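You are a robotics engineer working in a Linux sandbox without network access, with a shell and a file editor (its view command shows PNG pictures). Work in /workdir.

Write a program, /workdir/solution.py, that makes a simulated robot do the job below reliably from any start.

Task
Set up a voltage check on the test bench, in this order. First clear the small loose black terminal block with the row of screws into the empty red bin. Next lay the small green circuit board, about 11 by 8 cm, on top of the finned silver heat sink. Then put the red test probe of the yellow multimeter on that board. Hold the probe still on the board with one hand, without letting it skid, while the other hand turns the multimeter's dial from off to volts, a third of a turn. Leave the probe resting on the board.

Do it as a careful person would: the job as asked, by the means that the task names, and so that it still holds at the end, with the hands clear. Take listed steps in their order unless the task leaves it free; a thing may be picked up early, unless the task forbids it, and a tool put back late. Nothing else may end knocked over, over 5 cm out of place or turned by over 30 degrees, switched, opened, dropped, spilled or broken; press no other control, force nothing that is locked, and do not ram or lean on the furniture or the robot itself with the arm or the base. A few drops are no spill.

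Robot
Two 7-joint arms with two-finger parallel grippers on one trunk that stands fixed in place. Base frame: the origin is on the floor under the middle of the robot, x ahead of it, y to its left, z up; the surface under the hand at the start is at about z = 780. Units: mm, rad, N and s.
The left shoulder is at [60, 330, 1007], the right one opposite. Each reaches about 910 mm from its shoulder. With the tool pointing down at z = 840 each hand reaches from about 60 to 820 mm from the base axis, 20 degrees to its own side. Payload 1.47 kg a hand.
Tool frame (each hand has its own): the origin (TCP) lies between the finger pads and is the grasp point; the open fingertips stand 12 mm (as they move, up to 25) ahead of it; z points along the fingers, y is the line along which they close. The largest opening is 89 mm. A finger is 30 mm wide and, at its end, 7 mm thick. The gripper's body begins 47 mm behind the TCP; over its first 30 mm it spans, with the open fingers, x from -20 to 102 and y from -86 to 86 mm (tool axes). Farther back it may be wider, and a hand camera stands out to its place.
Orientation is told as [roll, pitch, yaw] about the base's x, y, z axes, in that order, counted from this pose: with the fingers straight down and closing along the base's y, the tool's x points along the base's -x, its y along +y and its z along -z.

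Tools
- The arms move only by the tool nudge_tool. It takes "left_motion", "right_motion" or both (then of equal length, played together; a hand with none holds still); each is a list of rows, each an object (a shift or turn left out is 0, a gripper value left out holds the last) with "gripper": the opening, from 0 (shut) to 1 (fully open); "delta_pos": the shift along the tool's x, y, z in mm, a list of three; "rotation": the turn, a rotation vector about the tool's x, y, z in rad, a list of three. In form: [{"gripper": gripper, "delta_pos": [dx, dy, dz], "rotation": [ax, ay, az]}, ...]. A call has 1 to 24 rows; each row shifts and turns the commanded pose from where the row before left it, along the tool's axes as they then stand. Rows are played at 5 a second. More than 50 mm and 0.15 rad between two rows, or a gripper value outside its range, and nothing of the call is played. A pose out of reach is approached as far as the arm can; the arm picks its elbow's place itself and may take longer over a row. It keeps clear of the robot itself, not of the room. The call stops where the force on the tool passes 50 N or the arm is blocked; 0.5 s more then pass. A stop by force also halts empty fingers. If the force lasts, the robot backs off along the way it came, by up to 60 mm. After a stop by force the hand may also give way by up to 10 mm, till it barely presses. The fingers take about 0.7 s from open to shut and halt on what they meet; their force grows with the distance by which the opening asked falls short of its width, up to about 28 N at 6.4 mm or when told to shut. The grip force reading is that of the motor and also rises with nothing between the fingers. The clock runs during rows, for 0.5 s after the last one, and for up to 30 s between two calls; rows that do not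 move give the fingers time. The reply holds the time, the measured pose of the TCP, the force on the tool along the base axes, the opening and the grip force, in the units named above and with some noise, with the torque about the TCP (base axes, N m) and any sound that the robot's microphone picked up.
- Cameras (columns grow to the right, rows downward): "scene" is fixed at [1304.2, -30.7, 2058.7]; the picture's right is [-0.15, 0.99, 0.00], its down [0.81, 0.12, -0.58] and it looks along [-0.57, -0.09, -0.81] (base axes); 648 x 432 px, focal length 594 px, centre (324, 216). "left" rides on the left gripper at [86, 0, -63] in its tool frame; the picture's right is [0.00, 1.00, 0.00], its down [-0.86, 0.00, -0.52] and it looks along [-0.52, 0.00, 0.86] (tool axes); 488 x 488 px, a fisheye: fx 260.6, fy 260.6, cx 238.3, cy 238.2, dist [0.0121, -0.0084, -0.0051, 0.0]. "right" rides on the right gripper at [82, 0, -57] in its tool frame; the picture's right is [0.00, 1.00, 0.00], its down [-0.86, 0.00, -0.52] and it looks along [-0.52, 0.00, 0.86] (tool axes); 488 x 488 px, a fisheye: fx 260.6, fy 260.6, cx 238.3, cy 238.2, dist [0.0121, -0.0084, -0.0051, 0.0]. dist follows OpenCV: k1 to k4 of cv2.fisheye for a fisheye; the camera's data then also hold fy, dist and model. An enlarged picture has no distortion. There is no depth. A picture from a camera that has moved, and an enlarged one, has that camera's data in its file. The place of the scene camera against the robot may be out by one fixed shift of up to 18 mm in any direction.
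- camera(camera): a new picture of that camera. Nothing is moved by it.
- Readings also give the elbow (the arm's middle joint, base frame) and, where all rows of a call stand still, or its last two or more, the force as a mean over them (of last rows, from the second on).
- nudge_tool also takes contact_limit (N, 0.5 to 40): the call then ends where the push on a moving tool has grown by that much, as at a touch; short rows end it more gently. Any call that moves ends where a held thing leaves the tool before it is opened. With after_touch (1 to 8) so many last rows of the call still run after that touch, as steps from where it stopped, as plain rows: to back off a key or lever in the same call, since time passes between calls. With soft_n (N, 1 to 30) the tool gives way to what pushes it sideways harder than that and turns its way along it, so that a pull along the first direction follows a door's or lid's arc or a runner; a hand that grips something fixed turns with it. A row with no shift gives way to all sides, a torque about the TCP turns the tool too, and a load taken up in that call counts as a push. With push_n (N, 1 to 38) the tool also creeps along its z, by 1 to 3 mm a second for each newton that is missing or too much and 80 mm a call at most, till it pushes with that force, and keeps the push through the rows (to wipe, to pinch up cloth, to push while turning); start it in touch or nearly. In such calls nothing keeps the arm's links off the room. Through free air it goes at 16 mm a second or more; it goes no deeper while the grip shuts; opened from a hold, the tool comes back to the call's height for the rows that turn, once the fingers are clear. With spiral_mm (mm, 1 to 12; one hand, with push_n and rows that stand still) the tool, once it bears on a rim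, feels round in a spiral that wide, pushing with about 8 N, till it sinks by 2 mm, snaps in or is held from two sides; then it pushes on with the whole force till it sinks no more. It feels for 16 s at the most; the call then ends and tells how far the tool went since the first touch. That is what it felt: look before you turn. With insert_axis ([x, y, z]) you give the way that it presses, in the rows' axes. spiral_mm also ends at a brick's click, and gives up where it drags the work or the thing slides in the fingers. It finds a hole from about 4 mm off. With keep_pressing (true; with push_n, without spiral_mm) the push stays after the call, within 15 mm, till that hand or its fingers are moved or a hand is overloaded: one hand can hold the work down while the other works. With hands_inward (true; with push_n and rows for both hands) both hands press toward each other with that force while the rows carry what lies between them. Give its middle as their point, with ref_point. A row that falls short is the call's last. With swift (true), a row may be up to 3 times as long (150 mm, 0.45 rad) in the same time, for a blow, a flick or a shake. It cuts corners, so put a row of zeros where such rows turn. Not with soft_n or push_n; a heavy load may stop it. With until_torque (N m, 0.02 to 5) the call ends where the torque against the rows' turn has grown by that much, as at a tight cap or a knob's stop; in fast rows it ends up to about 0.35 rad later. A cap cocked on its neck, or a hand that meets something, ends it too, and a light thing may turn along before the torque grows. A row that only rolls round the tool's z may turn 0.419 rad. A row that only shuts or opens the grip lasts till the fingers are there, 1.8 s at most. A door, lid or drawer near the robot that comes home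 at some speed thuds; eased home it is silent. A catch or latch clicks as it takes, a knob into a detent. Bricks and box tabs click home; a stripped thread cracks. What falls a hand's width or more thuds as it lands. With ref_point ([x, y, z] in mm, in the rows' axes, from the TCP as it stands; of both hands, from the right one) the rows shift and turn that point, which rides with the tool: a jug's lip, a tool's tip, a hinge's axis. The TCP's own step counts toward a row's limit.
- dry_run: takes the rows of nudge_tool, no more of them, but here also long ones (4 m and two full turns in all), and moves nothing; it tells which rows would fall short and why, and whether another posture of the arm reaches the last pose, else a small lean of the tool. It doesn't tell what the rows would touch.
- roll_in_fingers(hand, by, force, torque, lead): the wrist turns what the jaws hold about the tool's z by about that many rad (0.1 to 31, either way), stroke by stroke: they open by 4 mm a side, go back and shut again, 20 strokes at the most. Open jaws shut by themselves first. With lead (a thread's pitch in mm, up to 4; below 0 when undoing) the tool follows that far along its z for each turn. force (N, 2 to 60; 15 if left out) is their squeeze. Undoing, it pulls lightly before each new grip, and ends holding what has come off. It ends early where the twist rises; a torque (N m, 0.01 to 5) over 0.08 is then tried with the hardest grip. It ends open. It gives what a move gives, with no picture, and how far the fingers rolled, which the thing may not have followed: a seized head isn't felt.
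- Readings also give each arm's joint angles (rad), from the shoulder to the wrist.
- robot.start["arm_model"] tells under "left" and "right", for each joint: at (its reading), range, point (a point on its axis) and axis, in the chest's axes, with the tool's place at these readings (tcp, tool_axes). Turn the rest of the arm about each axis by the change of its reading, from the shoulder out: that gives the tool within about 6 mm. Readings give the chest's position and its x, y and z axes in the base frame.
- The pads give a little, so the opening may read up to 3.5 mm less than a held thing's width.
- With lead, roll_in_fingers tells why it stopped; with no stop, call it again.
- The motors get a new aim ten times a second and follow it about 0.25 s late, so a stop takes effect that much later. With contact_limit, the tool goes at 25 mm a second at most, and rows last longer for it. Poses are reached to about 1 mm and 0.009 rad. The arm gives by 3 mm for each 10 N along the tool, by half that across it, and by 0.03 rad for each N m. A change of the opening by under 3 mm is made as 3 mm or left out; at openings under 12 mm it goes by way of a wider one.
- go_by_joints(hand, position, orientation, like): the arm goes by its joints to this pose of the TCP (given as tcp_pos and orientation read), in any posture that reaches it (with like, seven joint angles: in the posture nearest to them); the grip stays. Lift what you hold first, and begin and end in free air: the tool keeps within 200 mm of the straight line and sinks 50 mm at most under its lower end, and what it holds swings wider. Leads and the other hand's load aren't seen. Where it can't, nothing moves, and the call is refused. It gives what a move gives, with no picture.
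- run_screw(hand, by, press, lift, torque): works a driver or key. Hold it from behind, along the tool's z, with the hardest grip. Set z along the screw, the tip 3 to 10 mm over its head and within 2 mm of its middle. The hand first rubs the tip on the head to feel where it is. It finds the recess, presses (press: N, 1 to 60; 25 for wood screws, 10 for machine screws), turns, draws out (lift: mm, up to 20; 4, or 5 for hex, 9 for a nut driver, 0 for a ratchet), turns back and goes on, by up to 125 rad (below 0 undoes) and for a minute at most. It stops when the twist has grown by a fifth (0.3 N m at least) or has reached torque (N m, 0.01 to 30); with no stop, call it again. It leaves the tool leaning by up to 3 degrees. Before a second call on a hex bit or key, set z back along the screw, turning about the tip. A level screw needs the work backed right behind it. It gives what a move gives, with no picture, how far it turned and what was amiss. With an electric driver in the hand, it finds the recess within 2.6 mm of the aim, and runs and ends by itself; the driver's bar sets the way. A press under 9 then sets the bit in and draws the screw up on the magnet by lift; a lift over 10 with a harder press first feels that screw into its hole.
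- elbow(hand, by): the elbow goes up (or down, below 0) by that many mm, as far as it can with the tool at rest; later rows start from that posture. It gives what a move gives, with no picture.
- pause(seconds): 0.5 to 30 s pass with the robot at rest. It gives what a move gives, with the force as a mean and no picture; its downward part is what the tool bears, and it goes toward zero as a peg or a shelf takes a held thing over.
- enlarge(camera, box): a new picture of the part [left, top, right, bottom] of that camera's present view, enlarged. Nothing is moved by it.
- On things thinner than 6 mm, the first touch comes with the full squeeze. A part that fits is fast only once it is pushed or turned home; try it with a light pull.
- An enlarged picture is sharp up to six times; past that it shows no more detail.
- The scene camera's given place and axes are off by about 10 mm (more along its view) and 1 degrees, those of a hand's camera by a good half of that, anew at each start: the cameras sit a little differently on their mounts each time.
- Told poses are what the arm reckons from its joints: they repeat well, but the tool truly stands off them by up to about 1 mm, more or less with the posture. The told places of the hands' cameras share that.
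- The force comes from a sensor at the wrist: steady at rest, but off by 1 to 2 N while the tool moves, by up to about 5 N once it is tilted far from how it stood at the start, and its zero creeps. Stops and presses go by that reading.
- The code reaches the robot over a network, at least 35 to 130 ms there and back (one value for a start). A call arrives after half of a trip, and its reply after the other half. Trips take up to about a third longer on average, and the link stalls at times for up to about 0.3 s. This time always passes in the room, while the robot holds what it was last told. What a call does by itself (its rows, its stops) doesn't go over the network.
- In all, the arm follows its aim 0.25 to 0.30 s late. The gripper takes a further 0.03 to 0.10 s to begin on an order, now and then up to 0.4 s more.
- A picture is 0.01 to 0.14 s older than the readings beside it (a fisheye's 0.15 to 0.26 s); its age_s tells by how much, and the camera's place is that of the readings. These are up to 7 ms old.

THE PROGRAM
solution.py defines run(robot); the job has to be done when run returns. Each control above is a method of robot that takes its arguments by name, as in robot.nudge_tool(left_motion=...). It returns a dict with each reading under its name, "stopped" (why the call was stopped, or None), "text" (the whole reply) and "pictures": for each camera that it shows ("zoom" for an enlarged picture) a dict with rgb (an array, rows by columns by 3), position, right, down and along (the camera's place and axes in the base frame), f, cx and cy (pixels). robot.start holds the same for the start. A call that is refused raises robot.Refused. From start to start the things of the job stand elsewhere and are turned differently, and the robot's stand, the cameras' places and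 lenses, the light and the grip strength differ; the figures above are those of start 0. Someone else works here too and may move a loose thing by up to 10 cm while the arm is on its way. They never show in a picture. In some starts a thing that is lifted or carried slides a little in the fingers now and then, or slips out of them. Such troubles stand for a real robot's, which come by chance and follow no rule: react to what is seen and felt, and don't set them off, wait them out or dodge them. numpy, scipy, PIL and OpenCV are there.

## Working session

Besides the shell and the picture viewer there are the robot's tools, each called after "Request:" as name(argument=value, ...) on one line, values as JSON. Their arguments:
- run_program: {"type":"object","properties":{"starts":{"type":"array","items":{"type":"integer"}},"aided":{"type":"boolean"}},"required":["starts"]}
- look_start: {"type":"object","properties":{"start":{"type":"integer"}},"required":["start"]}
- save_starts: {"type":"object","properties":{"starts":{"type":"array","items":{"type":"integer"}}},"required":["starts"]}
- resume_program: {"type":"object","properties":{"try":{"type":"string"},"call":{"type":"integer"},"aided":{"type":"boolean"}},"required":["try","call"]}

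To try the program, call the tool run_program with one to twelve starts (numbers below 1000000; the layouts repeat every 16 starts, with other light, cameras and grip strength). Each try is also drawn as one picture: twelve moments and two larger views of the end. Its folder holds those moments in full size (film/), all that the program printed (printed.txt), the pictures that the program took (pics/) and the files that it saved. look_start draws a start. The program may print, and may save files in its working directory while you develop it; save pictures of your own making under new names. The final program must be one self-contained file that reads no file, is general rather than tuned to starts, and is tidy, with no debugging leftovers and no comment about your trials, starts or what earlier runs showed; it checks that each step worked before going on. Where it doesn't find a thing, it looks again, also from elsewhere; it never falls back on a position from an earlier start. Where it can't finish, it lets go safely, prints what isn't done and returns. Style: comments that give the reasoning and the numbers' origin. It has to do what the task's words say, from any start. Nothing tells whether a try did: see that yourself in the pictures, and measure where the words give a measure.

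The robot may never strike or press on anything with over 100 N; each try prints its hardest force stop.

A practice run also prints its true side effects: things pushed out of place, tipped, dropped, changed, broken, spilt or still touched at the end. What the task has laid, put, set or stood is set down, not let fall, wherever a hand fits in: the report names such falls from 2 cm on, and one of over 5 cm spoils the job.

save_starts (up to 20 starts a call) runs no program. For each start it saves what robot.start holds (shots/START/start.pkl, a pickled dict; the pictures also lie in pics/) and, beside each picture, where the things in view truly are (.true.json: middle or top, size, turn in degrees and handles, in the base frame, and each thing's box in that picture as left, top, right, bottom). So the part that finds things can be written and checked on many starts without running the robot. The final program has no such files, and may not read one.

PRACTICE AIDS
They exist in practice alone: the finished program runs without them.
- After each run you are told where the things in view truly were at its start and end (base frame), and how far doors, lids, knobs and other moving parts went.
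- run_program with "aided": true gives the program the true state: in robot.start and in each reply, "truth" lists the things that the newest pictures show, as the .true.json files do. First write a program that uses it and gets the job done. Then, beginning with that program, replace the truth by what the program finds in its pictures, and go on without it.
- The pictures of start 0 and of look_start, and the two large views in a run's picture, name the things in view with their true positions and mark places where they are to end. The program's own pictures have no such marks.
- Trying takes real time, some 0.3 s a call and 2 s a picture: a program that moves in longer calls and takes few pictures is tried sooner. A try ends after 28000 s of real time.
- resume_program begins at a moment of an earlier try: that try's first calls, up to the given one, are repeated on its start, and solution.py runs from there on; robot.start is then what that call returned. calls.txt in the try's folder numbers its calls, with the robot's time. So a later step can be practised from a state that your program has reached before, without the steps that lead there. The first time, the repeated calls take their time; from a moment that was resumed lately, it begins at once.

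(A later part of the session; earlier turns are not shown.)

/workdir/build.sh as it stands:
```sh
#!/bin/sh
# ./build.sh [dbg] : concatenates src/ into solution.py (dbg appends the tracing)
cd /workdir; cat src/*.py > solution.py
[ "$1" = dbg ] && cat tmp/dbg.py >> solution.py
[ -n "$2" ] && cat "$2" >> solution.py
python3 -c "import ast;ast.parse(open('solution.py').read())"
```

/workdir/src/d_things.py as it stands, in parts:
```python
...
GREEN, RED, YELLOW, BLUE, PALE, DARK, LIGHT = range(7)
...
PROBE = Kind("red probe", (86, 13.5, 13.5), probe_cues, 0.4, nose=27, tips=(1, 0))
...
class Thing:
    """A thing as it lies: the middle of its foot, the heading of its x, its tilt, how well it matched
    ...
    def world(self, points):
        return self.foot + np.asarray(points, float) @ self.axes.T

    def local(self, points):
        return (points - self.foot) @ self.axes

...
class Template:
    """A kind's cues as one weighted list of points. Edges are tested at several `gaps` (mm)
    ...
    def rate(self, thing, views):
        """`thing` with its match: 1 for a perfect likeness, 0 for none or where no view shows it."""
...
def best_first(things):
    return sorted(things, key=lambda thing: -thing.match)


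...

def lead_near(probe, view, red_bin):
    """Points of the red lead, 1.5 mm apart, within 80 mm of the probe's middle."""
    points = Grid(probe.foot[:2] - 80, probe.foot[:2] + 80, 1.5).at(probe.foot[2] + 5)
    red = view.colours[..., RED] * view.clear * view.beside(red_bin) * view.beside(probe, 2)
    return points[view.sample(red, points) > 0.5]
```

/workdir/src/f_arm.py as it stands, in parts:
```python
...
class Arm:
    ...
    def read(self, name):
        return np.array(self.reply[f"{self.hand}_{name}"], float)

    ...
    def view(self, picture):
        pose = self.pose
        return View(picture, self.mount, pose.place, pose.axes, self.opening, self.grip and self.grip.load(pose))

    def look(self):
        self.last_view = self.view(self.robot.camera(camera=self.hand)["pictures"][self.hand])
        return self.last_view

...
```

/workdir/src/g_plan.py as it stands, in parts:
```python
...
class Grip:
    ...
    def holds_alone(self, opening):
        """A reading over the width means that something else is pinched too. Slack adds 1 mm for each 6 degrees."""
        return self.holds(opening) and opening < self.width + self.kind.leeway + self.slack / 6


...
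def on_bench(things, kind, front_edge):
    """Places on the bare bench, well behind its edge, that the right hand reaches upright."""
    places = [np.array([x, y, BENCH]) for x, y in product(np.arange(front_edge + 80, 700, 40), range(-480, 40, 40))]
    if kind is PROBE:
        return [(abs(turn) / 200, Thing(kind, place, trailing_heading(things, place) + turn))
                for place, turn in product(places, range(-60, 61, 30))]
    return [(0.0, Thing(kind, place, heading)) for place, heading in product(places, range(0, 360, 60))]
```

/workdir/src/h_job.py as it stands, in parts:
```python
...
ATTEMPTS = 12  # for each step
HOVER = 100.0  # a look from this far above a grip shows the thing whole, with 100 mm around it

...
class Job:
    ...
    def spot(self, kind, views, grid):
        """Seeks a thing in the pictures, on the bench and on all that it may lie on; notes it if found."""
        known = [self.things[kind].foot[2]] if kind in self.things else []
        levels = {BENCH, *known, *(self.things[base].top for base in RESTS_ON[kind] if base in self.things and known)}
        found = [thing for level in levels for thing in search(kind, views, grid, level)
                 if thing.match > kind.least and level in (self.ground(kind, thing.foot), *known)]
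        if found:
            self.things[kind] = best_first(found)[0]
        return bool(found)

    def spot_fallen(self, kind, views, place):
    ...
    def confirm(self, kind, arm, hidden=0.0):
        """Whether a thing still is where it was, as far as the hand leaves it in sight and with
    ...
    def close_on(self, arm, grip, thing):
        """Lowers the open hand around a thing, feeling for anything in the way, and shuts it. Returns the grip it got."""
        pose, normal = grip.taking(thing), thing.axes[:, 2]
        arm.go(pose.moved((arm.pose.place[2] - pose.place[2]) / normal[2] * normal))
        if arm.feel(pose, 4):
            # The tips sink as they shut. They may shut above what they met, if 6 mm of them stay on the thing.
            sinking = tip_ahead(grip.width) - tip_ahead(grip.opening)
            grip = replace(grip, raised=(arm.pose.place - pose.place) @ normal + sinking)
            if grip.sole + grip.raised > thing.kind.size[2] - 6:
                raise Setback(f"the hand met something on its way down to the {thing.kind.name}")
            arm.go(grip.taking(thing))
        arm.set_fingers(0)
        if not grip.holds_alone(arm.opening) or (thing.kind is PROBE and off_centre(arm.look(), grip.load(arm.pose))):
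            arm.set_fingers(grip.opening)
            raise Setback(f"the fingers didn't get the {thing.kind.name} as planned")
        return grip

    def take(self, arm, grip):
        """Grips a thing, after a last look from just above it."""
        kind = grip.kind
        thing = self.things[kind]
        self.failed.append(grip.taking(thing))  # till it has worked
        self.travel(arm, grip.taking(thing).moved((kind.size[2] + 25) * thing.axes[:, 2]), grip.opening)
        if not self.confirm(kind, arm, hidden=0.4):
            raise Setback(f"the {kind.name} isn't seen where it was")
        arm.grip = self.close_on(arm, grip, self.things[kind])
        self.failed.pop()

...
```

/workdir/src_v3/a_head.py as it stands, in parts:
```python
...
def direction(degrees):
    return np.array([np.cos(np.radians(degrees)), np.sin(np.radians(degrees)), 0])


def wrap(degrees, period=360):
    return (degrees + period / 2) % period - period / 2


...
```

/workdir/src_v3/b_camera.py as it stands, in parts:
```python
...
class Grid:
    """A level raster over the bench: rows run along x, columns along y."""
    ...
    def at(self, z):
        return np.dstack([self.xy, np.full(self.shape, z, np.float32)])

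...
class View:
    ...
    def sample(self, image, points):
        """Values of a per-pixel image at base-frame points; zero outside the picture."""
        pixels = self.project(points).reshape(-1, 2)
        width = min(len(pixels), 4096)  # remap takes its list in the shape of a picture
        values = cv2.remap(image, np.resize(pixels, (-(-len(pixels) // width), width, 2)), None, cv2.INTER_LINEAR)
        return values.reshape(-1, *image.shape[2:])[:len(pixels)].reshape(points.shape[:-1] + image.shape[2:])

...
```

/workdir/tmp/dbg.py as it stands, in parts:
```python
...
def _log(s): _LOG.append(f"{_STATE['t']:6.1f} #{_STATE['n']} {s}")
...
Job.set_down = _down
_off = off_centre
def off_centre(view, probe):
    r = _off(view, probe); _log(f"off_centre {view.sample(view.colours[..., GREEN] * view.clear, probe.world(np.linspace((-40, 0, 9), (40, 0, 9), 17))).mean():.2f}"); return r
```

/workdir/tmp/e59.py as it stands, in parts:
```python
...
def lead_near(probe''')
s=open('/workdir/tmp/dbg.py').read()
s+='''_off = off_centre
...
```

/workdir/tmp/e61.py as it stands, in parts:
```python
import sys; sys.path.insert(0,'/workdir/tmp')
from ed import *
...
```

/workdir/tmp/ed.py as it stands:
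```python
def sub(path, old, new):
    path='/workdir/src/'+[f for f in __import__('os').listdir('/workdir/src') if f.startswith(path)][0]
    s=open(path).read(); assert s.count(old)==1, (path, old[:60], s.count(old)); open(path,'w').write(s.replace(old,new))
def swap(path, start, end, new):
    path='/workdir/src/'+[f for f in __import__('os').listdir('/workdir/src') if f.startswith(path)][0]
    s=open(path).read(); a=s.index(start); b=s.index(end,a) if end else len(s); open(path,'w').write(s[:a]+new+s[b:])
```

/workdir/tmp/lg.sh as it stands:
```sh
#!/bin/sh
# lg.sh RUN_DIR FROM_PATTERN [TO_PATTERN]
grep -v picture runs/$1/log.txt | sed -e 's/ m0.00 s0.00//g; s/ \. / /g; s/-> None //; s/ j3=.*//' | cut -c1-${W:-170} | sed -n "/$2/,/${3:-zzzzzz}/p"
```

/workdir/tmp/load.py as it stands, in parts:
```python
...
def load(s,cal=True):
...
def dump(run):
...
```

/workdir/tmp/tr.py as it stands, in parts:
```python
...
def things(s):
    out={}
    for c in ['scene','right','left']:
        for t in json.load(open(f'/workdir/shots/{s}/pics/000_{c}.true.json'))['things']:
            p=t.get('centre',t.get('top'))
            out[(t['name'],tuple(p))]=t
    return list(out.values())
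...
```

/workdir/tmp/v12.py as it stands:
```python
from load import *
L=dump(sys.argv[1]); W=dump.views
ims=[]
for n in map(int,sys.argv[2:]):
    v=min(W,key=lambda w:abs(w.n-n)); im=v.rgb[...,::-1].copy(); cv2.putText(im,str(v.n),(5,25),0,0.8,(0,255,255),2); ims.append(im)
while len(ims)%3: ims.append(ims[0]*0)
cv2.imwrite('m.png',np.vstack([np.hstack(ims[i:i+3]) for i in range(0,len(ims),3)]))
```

```bash
cd /workdir && W=150 tmp/lg.sh 026_start184 'plan_move \[probe' 'read_dial' | grep -v 'drag_clear.*False' | head -100
```

```text
 122.6 #63 plan_move [probe [left right]] -> [P(18.1 left G(t0 l-10 s34 k0 o36) probe(412,-186,836,5)) True] 
 127.0 #65 find [probe left] -> probe(636,164,780,94 m0.85 s1.00) TRUE [635, 176, 787] 94
 127.0 #66 plan_move [probe [left]] -> [P(17.7 left G(t0 l-10 s34 k-30 o55) probe(412,-186,836,5)) True] 
 127.0 #66 best_drag [18.2 (634,189,817.7,-176,0) .] [   8. -120.    0.] cpu 0.1
 132.5 #68 confirm [probe left] -> False probe(638,165,780,94 m0.12 s1.00)
 134.1 #70 plan_move [probe [left right]] -> [P(18.2 left G(t0 l-10 s43 k-15 o44) probe(412,-186,836,5)) True] 
 137.9 #72 find [probe left] -> probe(635,164,780,94 m0.83 s1.00) TRUE [635, 176, 787] 94
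 137.9 #73 plan_move [probe [left]] -> [P(18.2 left G(t0 l-10 s43 k-15 o44) probe(412,-186,836,5)) True] 
 137.9 #73 best_drag [18.2 (634,189,817.7,-176,0) .] [   8. -120.    0.] cpu 0.1
 143.2 #75 confirm [probe left] -> True probe(636,165,780,94 m0.83 s1.00)
 147.1 #77 feel [(633,209,810.1,79,-10) 4] -> False left at (634,209,810.1,79,-10) o43.9 F[-0.2 -0.1 -0.2]
 148.7 #78 set_fingers [0] left at (634,209,810.0,79,-10) o13.2 F[ 0.2 -0.1  0.3]
 148.7 #79 off_centre 0.47
 150.6 #80 set_fingers [44] left at (634,209,810.1,79,-10) o44.4 F[-0.1 -0.2  0.2]
 152.2 #82 plan_move [probe [left right]] -> [P(17.7 left G(t0 l0 s24 k-30 o55) probe(412,-186,836,5)) True] 
 156.2 #84 find [probe left] -> probe(628,162,780,84 m0.40 s1.00) TRUE [629, 174, 787] 83
 156.2 #85 plan_move [probe [left]] -> [P(9.3 left G(t0 l-10 s34 k-30 o55) probe(412,-186,836,5)) True] 
 156.2 #85 best_drag [28.6 (630,187,817.7,174,0) .] [ -13. -119.    0.] cpu 0.1
 161.1 #87 confirm [probe left] -> False probe(628,163,780,84 m0.23 s1.00)
 162.6 #89 plan_move [probe [left right]] -> [P(11.3 left G(t0 l-10 s43 k-30 o55) probe(412,-186,836,5)) True] 
 168.4 #93 find [probe left] -> probe(627,161,780,84 m0.45 s1.00) TRUE [629, 174, 787] 83
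 168.4 #94 plan_move [probe [left]] -> [P(10.0 left G(t0 l-10 s43 k-30 o55) probe(412,-186,836,5)) True] 
 168.4 #94 best_drag [42.1 (630,186,817.7,174,0) .] [ 2. 20.  0.] cpu 0.0
 173.0 #96 confirm [probe left] -> False probe(627,162,780,85 m0.21 s1.00)
 176.1 #98 unfold [] left
 176.9 #99 unfold [] right
 197.4 #110 unfold [] left
 208.2 #118 get_bearings [] block(533,-514,780,98 m0.81 s1.00) board(418,-186,816,46 m0.89 s1.00) probe(627,161,780,84 m0.45 s1.00) bin(533,-517,780,-
 214.6 #120 plan_move [probe [left right]] -> [P(18.5 left G(t0 l0 s24 k0 o26) probe(412,-186,836,5)) True] 
 218.7 #122 find [probe left] -> probe(628,162,780,85 m0.80 s1.00) TRUE [629, 174, 787] 83
 218.7 #123 plan_move [probe [left]] -> [P(14.7 left G(t0 l-10 s34 k-30 o55) probe(412,-186,836,5)) True] 
 218.7 #123 best_drag [inf (631,187,817.7,175,0) .] [ 2. 20.  0.] cpu 0.0
 223.5 #125 confirm [probe left] -> False probe(628,163,780,84 m0.18 s1.00)
 224.9 #127 plan_move [probe [left right]] -> [P(16.7 left G(t0 l-10 s34 k-30 o55) probe(412,-186,836,5)) True] 
 230.8 #131 find [probe left] -> probe(628,161,780,84 m0.48 s1.00) TRUE [629, 174, 787] 83
 230.8 #132 plan_move [probe [left]] -> [P(16.5 left G(t0 l-10 s34 k-30 o55) probe(412,-186,836,5)) True] 
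 230.8 #132 best_drag [inf (630,186,817.7,174,0) .] [ 2. 20.  0.] cpu 0.0
 235.4 #134 confirm [probe left] -> False probe(628,162,780,84 m0.20 s1.00)
 236.9 #136 plan_move [probe [left right]] -> [P(18.5 left G(t0 l-10 s34 k-30 o55) probe(412,-186,836,5)) True] 
 242.6 #140 find [probe left] -> probe(627,161,780,-97 m0.46 s1.00) TRUE [629, 174, 787] 83
 242.6 #141 plan_move [probe [left]] -> [P(16.3 left G(t180 l-10 s34 k-30 o55) probe(416,-180,836,-70)) True] 
 242.6 #141 best_drag [inf (630,186,817.7,83,0) .] [ -2. -20.   0.] cpu 0.0
 247.5 #143 confirm [probe left] -> True probe(628,163,780,-96 m0.24 s1.00)
 251.4 #145 feel [(632,196,810.1,53,-10) 4] -> False left at (632,197,809.8,53,-10) o54.7 F[-0.1  0.   0.2]
 253.2 #146 set_fingers [0] left at (632,197,810.3,53,-10) o13.2 F[0.3 0.2 1.2]
 253.2 #147 off_centre 0.00
 257.1 #149 feel [(601,222,818.1,53,-10) 5] -> False left at (603,223,819.2,54,-10) o13.2 F[ 2.8 -0.5 -0.3]
 257.1 #149 lift [left] 
 265.2 #153 confirm [board left] -> True board(420,-185,816,45 m0.75 s0.99)
 265.2 #153 aim [left board probe(416,-180,836,-70)] -> probe(418,-179,836,-70) 
 265.2 #153 set_down probe(418,-179,836,-70) G(t180 l-10 s34 k-30 o55) sag 75 z 866.1
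 269.3 #155 feel [(406,-146,882.1,110,-10) 4] -> True left at (406,-147,943.8,110,-10) o13.2 F[ 0.3 -0.2  1.9]
 271.4 #156 feel [(406,-146,858.1,110,-10) 2] -> True left at (406,-147,942.0,110,-9) o12.7 F[0.  0.5 4.4]
 271.4 #156 set_down probe(431,-40,780,-54) G(t180 l-10 s34 k-30 o55) sag 75 z 810.1
 275.9 #158 feel [(410,-12,826.1,126,-10) 4] -> True left at (411,-11,887.5,126,-10) o13.2 F[-0.1  0.3  1.5]
 277.8 #159 feel [(410,-12,802.1,126,-10) 2] -> True left at (410,-11,885.8,127,-10) o13.2 F[-0.8  1.   4.8]
 279.0 #160 feel [(410,-11,780.0,127,-10) 4] -> True left at (410,-11,886.1,127,-10) o13.2 F[-0.8  1.2  4. ]
 281.3 #161 set_fingers [36] left at (410,-10,886.6,127,-10) o36.0 F[0.2 0.4 0. ]
 288.5 #166 plan_move [probe [left right]] -> [P(0.2 right G(t0 l0 s0 k0 o36) probe(418,-179,836,-70)) True] 
 308.9 #177 fallen probe(389,12,789,132 p-3 r0 m0.79 s1.00) TRUE [378, 24, 789] 133 cpu 4
 308.9 #177 find [probe right] -> probe(389,12,789,132 p-3 r0 m0.79 s1.00) TRUE [378, 24, 789] 133
 308.9 #178 plan_move [probe [left right]] -> [P(1.5 right G(t0 l0 s24 k0 o36) probe(418,-179,836,-70)) True] 
 332.8 #189 fallen probe(387,14,789,133 p7 r0 m0.77 s1.00) TRUE [378, 24, 789] 133 cpu 4
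 332.8 #189 find [probe right] -> probe(387,14,789,133 p7 r0 m0.77 s1.00) TRUE [378, 24, 789] 133
 332.8 #190 plan_move [probe [right]] -> [P(1.7 right G(t180 l0 s-24 k0 o36) probe(418,-179,836,-70)) True] 
 344.9 #193 confirm [probe right] -> True probe(385,17,789,133 p7 r0 m0.85 s1.00)
 348.8 #195 feel [(367,37,814.1,-47,-7) 4] -> False right at (366,38,813.4,-47,-7) o35.5 F[-0.2  0.4  0.2]
 350.5 #196 set_fingers [0] right at (366,38,813.6,-47,-7) o13.2 F[-0.2  0.   0.4]
 350.5 #197 off_centre 0.00
 352.0 #198 lift [right] 
 353.6 #199 STOP stopped in row 4 (right hand): the held thing left the tool; the commanded pose is now the measured one
 353.6 #199 aim [right board probe(418,-179,836,-70)] !! something slipped from the right hand
 355.3 #200 set_fingers [36] right at (372,30,888.0,-53,-6) o36.0 F[-0.3  0.4 -0.1]
 358.9 #203 unfold [] left
 361.1 #204 unfold [] right
 381.6 #215 unfold [] left
 392.3 #223 get_bearings [] block(533,-514,780,98 m0.81 s1.00) board(420,-185,816,45 m0.75 s0.99) probe(388,9,780,127) bin(533,-517,780,-172 m0.71 s0.
 392.3 #224 plan_move [probe [left right]] -> [P(3.7 right G(t0 l-20 s0 k0 o36) probe(418,-179,836,-70)) True] 
 416.9 #235 fallen probe(387,31,781,111 p-7 r0 m0.78 s1.00) TRUE [383, 44, 788] 112 cpu 5
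 416.9 #235 find [probe right] -> probe(386,33,780,112 m0.63 s1.00) TRUE [383, 44, 788] 112
 416.9 #236 plan_move [probe [left right]] -> [P(2.0 right G(t0 l0 s0 k0 o36) probe(418,-179,836,-70)) True] 
 426.0 #238 find [probe right] -> probe(387,34,780,112 m0.70 s1.00) TRUE [383, 44, 788] 112
 426.0 #239 plan_move [probe [right]] -> [P(1.8 right G(t0 l0 s0 k0 o36) probe(418,-179,836,-70)) True] 
 430.5 #241 confirm [probe right] -> True probe(386,36,780,112 m0.75 s1.00)
 434.4 #243 feel [(386,36,807.8,112,-0) 4] -> False right at (386,36,807.3,111,-0) o36.5 F[-0.4  0.3  0. ]
 435.8 #244 set_fingers [0] right at (386,36,807.5,111,-0) o12.7 F[-0.6  0.4  0.1]
 435.8 #245 off_centre 0.00
 437.3 #246 lift [right] 
 444.7 #249 confirm [board right] -> True board(420,-185,816,46 m0.79 s1.00)
 444.7 #249 aim [right board probe(418,-179,836,-70)] -> probe(418,-178,836,-70) 
 444.7 #249 set_down probe(418,-178,836,-70) G(t0 l0 s0 k0 o36) sag 75 z 863.8
 451.5 #251 feel [(418,-178,879.8,-70,-0) 4] -> False right at (418,-178,881.2,-70,0) o13.2 F[-0.1  0.  -0.1]
 454.2 #252 feel [(418,-178,855.8,-70,-0) 2] -> True right at (419,-178,863.9,-70,0) o12.7 F[-0.6  0.2  0.4]
 455.9 #253 set_fingers [36] right at (418,-178,864.0,-70,0) o36.0 F[-0.5  0.1  0. ]
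 458.5 #256 find [board right] -> board(418,-186,816,47 m0.75 s1.00) TRUE [418, -186, 826] 47
 458.5 #257 find [probe right] -> probe(417,-175,836,-71 m0.81 s1.00) TRUE [421, -187, 843] -71
 462.4 #259 find [probe right] -> probe(417,-175,836,-71 m0.83 s1.00) TRUE [421, -187, 843] -71
 465.5 #261 confirm [probe right] -> True probe(417,-176,836,-71 m0.85 s1.00)
 469.4 #263 feel [(417,-176,863.8,-71,-0) 4] -> False right at (418,-175,863.4,-71,0) o36.0 F[-0.5  0.1  0. ]
 471.0 #264 set_fingers [0] right at (418,-175,863.5,-71,0) o13.2 F[-0.6  0.   0.2]
```

```bash
cd /workdir && cat > tmp/e62.py <<'EOF'
import sys; sys.path.insert(0,'/workdir/tmp')
from ed import *
swap('d','def off_centre','def lead_near','''def is_missing(probe, view):
    """Whether a fifth of the probe's length shows green ground instead, with no red within 12 mm
    to either side. Unlike a match, this isn't upset by a close view or by things in front of it."""
    colours = view.sample(view.colours, probe.world(Grid((-40, -12), (41, 13), 4).at(9)))
    middle = colours[:, 3]
    return np.mean(middle[:, GREEN] * middle[:, -1] * (1 - colours[..., RED].max(1))) > 0.2


''')
sub('h','''        if not grip.holds_alone(arm.opening) or (thing.kind is PROBE and off_centre(arm.look(), grip.load(arm.pose))):
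''','''        # The opening can't tell of a lengthwise shift, which would later topple the probe off the board.
        if not grip.holds_alone(arm.opening) or (thing.kind is PROBE and is_missing(grip.load(arm.pose), arm.look())):
''')
sub('h','''        if not self.confirm(kind, arm, hidden=0.4):
''','''        if not self.confirm(kind, arm, hidden=0.4) and (kind is not PROBE or is_missing(thing, arm.last_view)):
''')
sub('h','''        if found:
            self.things[kind] = best_first(found)[0]
        return bool(found)
''','''        if not found:
            return False
        new = best_first(found)[0]
        old = self.things.get(kind, new)
        if new.match < 0.6 and np.linalg.norm(new.foot - old.foot) < 15:  # half hidden, its ends may be mixed up
            new = replace(new, heading=old.heading + wrap(new.heading - old.heading, 180))
        self.things[kind] = new
        return True
''')
sub('g','np.arange(front_edge + 80, 700, 40)','np.arange(front_edge + kind.size[0] + kind.nose, 700, 40)')
sub('g','"""Places on the bare bench, well behind its edge, that the right hand reaches upright."""','"""Places on the bare bench that the right hand reaches upright, the thing\'s length or more behind the edge."""')
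s=open('/workdir/tmp/dbg.py').read()
s=s[:s.index('_off = off_centre')]
s+='''_missing = is_missing
def is_missing(probe, view):
    c = view.sample(view.colours, probe.world(Grid((-40, -12), (41, 13), 4).at(9))); m = c[:, 3]
    r = _missing(probe, view); _log(f"is_missing {np.mean(m[:, GREEN] * m[:, -1] * (1 - c[..., RED].max(1))):.2f}"); return r
'''
open('/workdir/tmp/dbg.py','w').write(s)
EOF
python3 tmp/e62.py && ./build.sh dbg && cd tmp && cat > t63.py <<'EOF'
from load import *
def val(probe,view):
    c = view.sample(view.colours, probe.world(Grid((-40, -12), (41, 13), 4).at(9))); m = c[:, 3]
    return np.mean(m[:, GREEN] * m[:, -1] * (1 - c[..., RED].max(1)))
nom=[];sh=[]
for run in sorted(glob.glob('/workdir/runs/02[3-6]*')):
    run=os.path.basename(run); L=dump(run)
    for d in L:
        if d['call']=='confirm' and d['kind'] is PROBE:
            p=d['things'][PROBE]; v=d['v']; m=Template(PROBE,[3]).rate(p,[v]).match
            nom.append((val(p,v),run,d['n'],m)); sh.append([val(replace(p,foot=p.world(s)),v) for s in ((40,0,0),(-40,0,0),(0,25,0),(0,-25,0))])
            if m<.4 or nom[-1][0]>.05: print(run,d['n'],'match %.2f missing %.2f'%(m,nom[-1][0]))
print(len(nom),(np.array(sh)>.2).mean(0))
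EOF
python3 t63.py
```

```text
023_start140 112 match 0.34 missing 0.00
023_start140 119 match 0.22 missing 0.00
023_start140 126 match 0.30 missing 0.00
023_start140 133 match 0.24 missing 0.00
023_start140 170 match 0.35 missing 0.03
023_start140 178 match 0.03 missing 0.00
023_start140 186 match 0.36 missing 0.00
023_start140 225 match 0.30 missing 0.05
023_start140 233 match 0.19 missing 0.00
023_start140 257 match 0.09 missing 0.00
024_start140 118 match 0.34 missing 0.00
026_start184 68 match 0.04 missing 0.00
026_start184 87 match 0.22 missing 0.00
026_start184 96 match 0.23 missing 0.00
026_start184 125 match 0.17 missing 0.00
026_start184 134 match 0.20 missing 0.00
026_start184 143 match 0.26 missing 0.00
109 [0.30275229 0.2293578  0.94495413 0.9266055 ]
```

```bash
cd /workdir/tmp && cat > t63.py <<'EOF'
from load import *
def val(probe,view):
    c = view.sample(view.colours, probe.world(Grid((-40, -16), (41, 17), 2).at(9)))
    green=(c[...,GREEN]*c[...,-1])[:,6:11].mean(1)
    body=ndimage.minimum_filter1d(c[...,RED],5,axis=1).max(1)
    return np.mean(green*(1-body))
SH=((30,0,0),(-30,0,0),(40,0,0),(-40,0,0),(0,25,0),(0,-25,0))
nom=[];sh=[];nom2=[];sh2=[]
for run in sorted(glob.glob('/workdir/runs/02[3-6]*')):
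    run=os.path.basename(run); L=dump(run); W=dump.views
    for d in L:
        if d['call']=='confirm' and d['kind'] is PROBE:
            p=d['things'][PROBE]; v=d['v']; m=Template(PROBE,[3]).rate(p,[v]).match
            nom.append(val(p,v)); sh.append([val(replace(p,foot=p.world(s)),v) for s in SH])
            if nom[-1]>.06: print(run,d['n'],'match %.2f missing %.2f'%(m,nom[-1]))
            if run>'025':
                n=[w for w in W if w.n>v.n][:1]
                if n and n[0].opening<16 and not n[0].load:
                    w=n[0]; ax=w.tool_axes; h=np.degrees(np.arctan2(-ax[1,1],-ax[0,1]))+90; h=p.heading+wrap(h-p.heading,180)
                    pads=p.world((p.local(w.tcp)[0],0,0)); q=Thing(PROBE,pads-p.local(w.tcp)[0]*direction(h),h)
                    nom2.append(val(q,w)); sh2.append([val(replace(q,foot=q.world(s)),w) for s in SH[:4]])
                    if nom2[-1]>.06: print('closed',run,w.n,'%.2f'%nom2[-1])
print(len(nom),np.percentile(sh,[10,50],axis=0).round(2)); print(len(nom2),np.percentile(sh2,[10,50],axis=0).round(2))
EOF
python3 t63.py
```

```text
023_start140 170 match 0.35 missing 0.10
023_start140 196 match 0.40 missing 0.07
023_start140 225 match 0.30 missing 0.13
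023_start140 233 match 0.19 missing 0.07
closed 025_start172 70 0.09
closed 026_start184 79 0.47
109 [[0.04 0.04 0.06 0.06 0.35 0.34]
 [0.25 0.2  0.37 0.3  0.56 0.52]]
53 [[0.01 0.   0.01 0.  ]
 [0.18 0.16 0.23 0.2 ]]
```

```bash
cd /workdir/tmp && python3 v12.py 026_start184 68 75 79 84 147 153
```

```text
(no output)
```

View /workdir/tmp/m.png

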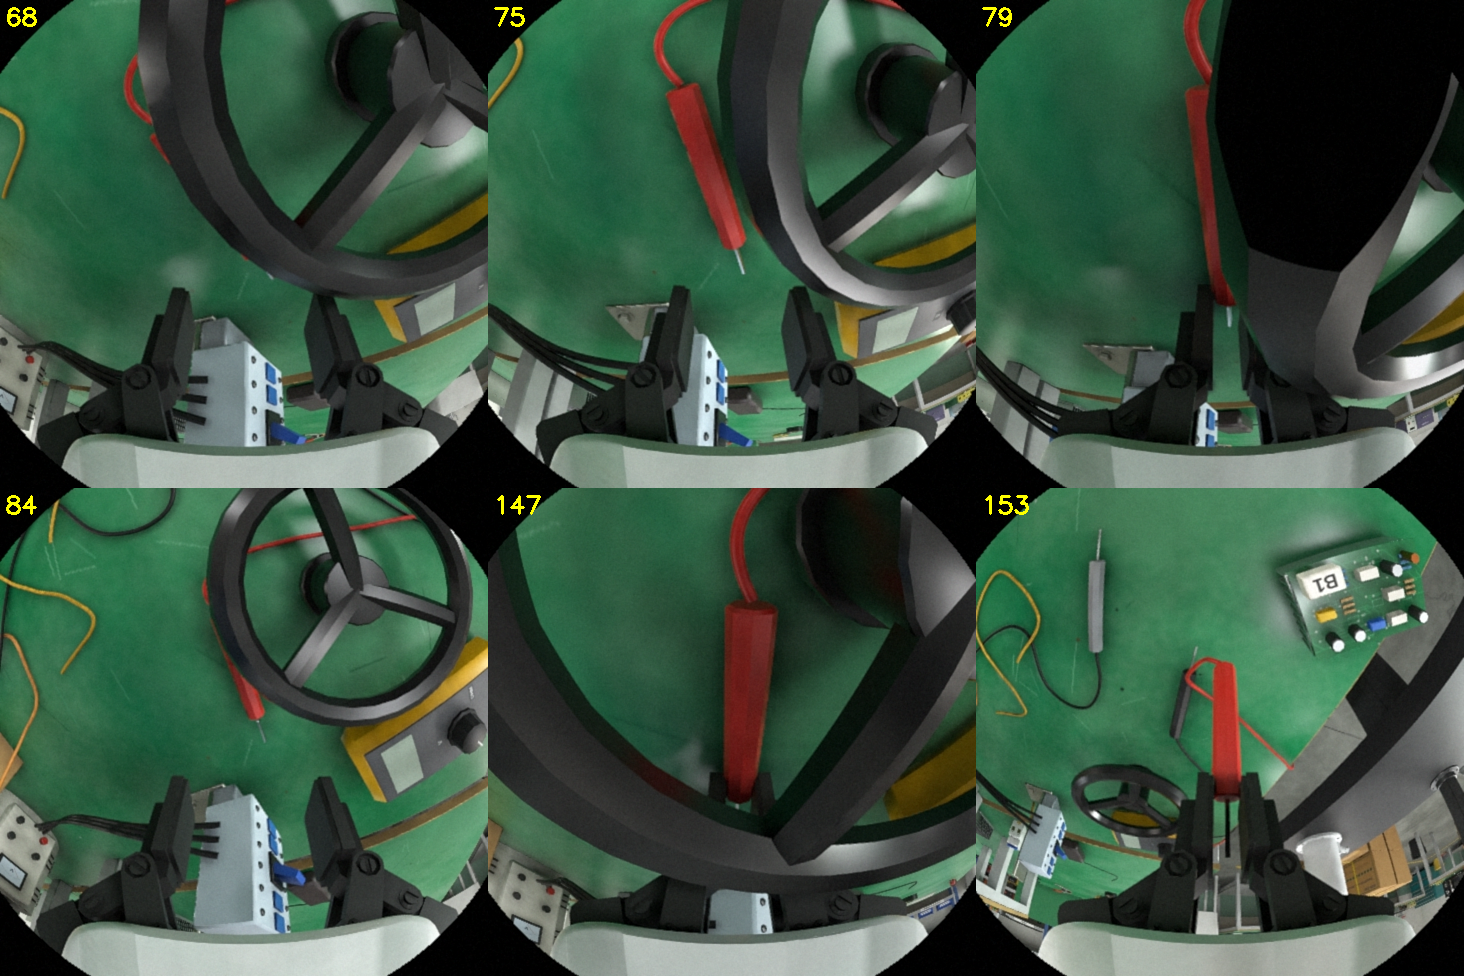

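```bash
cd /workdir/tmp && sed -i 's/green=(c\[...,GREEN\]\*c\[...,-1\])/green=(c[...,GREEN]*c[...,-1]*(c[...,LIGHT]>0.1))/' t63.py && grep -n "green=" t63.py && python3 t63.py; sed -n '/^def is_missing/,/^def lead_near/p' ../src/d_things.py; tail -8 dbg.py
```

```text
4:    green=(c[...,GREEN]*c[...,-1]*(c[...,LIGHT]>0.1))[:,6:11].mean(1)
023_start140 170 match 0.35 missing 0.10
023_start140 196 match 0.40 missing 0.07
023_start140 225 match 0.30 missing 0.13
023_start140 233 match 0.19 missing 0.07
closed 026_start184 79 0.08
109 [[0.02 0.01 0.04 0.02 0.24 0.27]
 [0.23 0.19 0.33 0.29 0.51 0.46]]
53 [[0.01 0.   0.01 0.  ]
 [0.17 0.14 0.21 0.17]]
def is_missing(probe, view):
    """Whether a fifth of the probe's length shows green ground instead, with no red within 12 mm
    to either side. Unlike a match, this isn't upset by a close view or by things in front of it."""
    colours = view.sample(view.colours, probe.world(Grid((-40, -12), (41, 13), 4).at(9)))
    middle = colours[:, 3]
    return np.mean(middle[:, GREEN] * middle[:, -1] * (1 - colours[..., RED].max(1))) > 0.2


def lead_near(probe, view, red_bin):
_set_down = Job.set_down
def _down(self, arm, goal):
    _log(f"set_down {_fmt(goal)} {_fmt(arm.grip)} sag {arm.grip.sag:.0f} z {arm.grip.pose(goal).place[2]:.1f}"); return _set_down(self, arm, goal)
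Job.set_down = _down
_missing = is_missing
def is_missing(probe, view):
    c = view.sample(view.colours, probe.world(Grid((-40, -12), (41, 13), 4).at(9))); m = c[:, 3]
    r = _missing(probe, view); _log(f"is_missing {np.mean(m[:, GREEN] * m[:, -1] * (1 - c[..., RED].max(1))):.2f}"); return r
```

```bash
cd /workdir && cat > tmp/e63.py <<'EOF'
import sys; sys.path.insert(0,'/workdir/tmp')
from ed import *
swap('d','def is_missing','def lead_near','''def bare_share(probe, view):
    """The share of the probe's length at which green ground shows instead, with no red as wide as its body
    to either side. Unlike a match, this isn't upset by a close view or by things in front of it."""
    colours = view.sample(view.colours, probe.world(Grid((-40, -16), (41, 17), 2).at(9)))
    ground = colours[..., GREEN] * colours[..., -1] * (colours[..., LIGHT] > 0.1)  # black things mirror a dark green
    body = ndimage.minimum_filter1d(colours[..., RED], 5).max(1)
    return np.mean(ground[:, 6:11].mean(1) * (1 - body))


''')
sub('h','is_missing(grip.load(arm.pose), arm.look())','bare_share(grip.load(arm.pose), arm.look()) > GONE')
sub('h','is_missing(thing, arm.last_view)','bare_share(thing, arm.last_view) > GONE')
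sub('h','''HOVER = 100.0''','''GONE = 0.15  # the bare share that shows when the probe is 20 to 30 mm from where it should be
HOVER = 100.0''')
s=open('/workdir/tmp/dbg.py').read()
s=s[:s.index('_missing = is_missing')]
s+='''_bare = bare_share
def bare_share(probe, view):
    r = _bare(probe, view); _log(f"bare_share {r:.2f}"); return r
'''
open('/workdir/tmp/dbg.py','w').write(s)
EOF
python3 tmp/e63.py && ./build.sh dbg && python3 -c "import solution" && cp -r src src_v4
```

```text
(no output)
```

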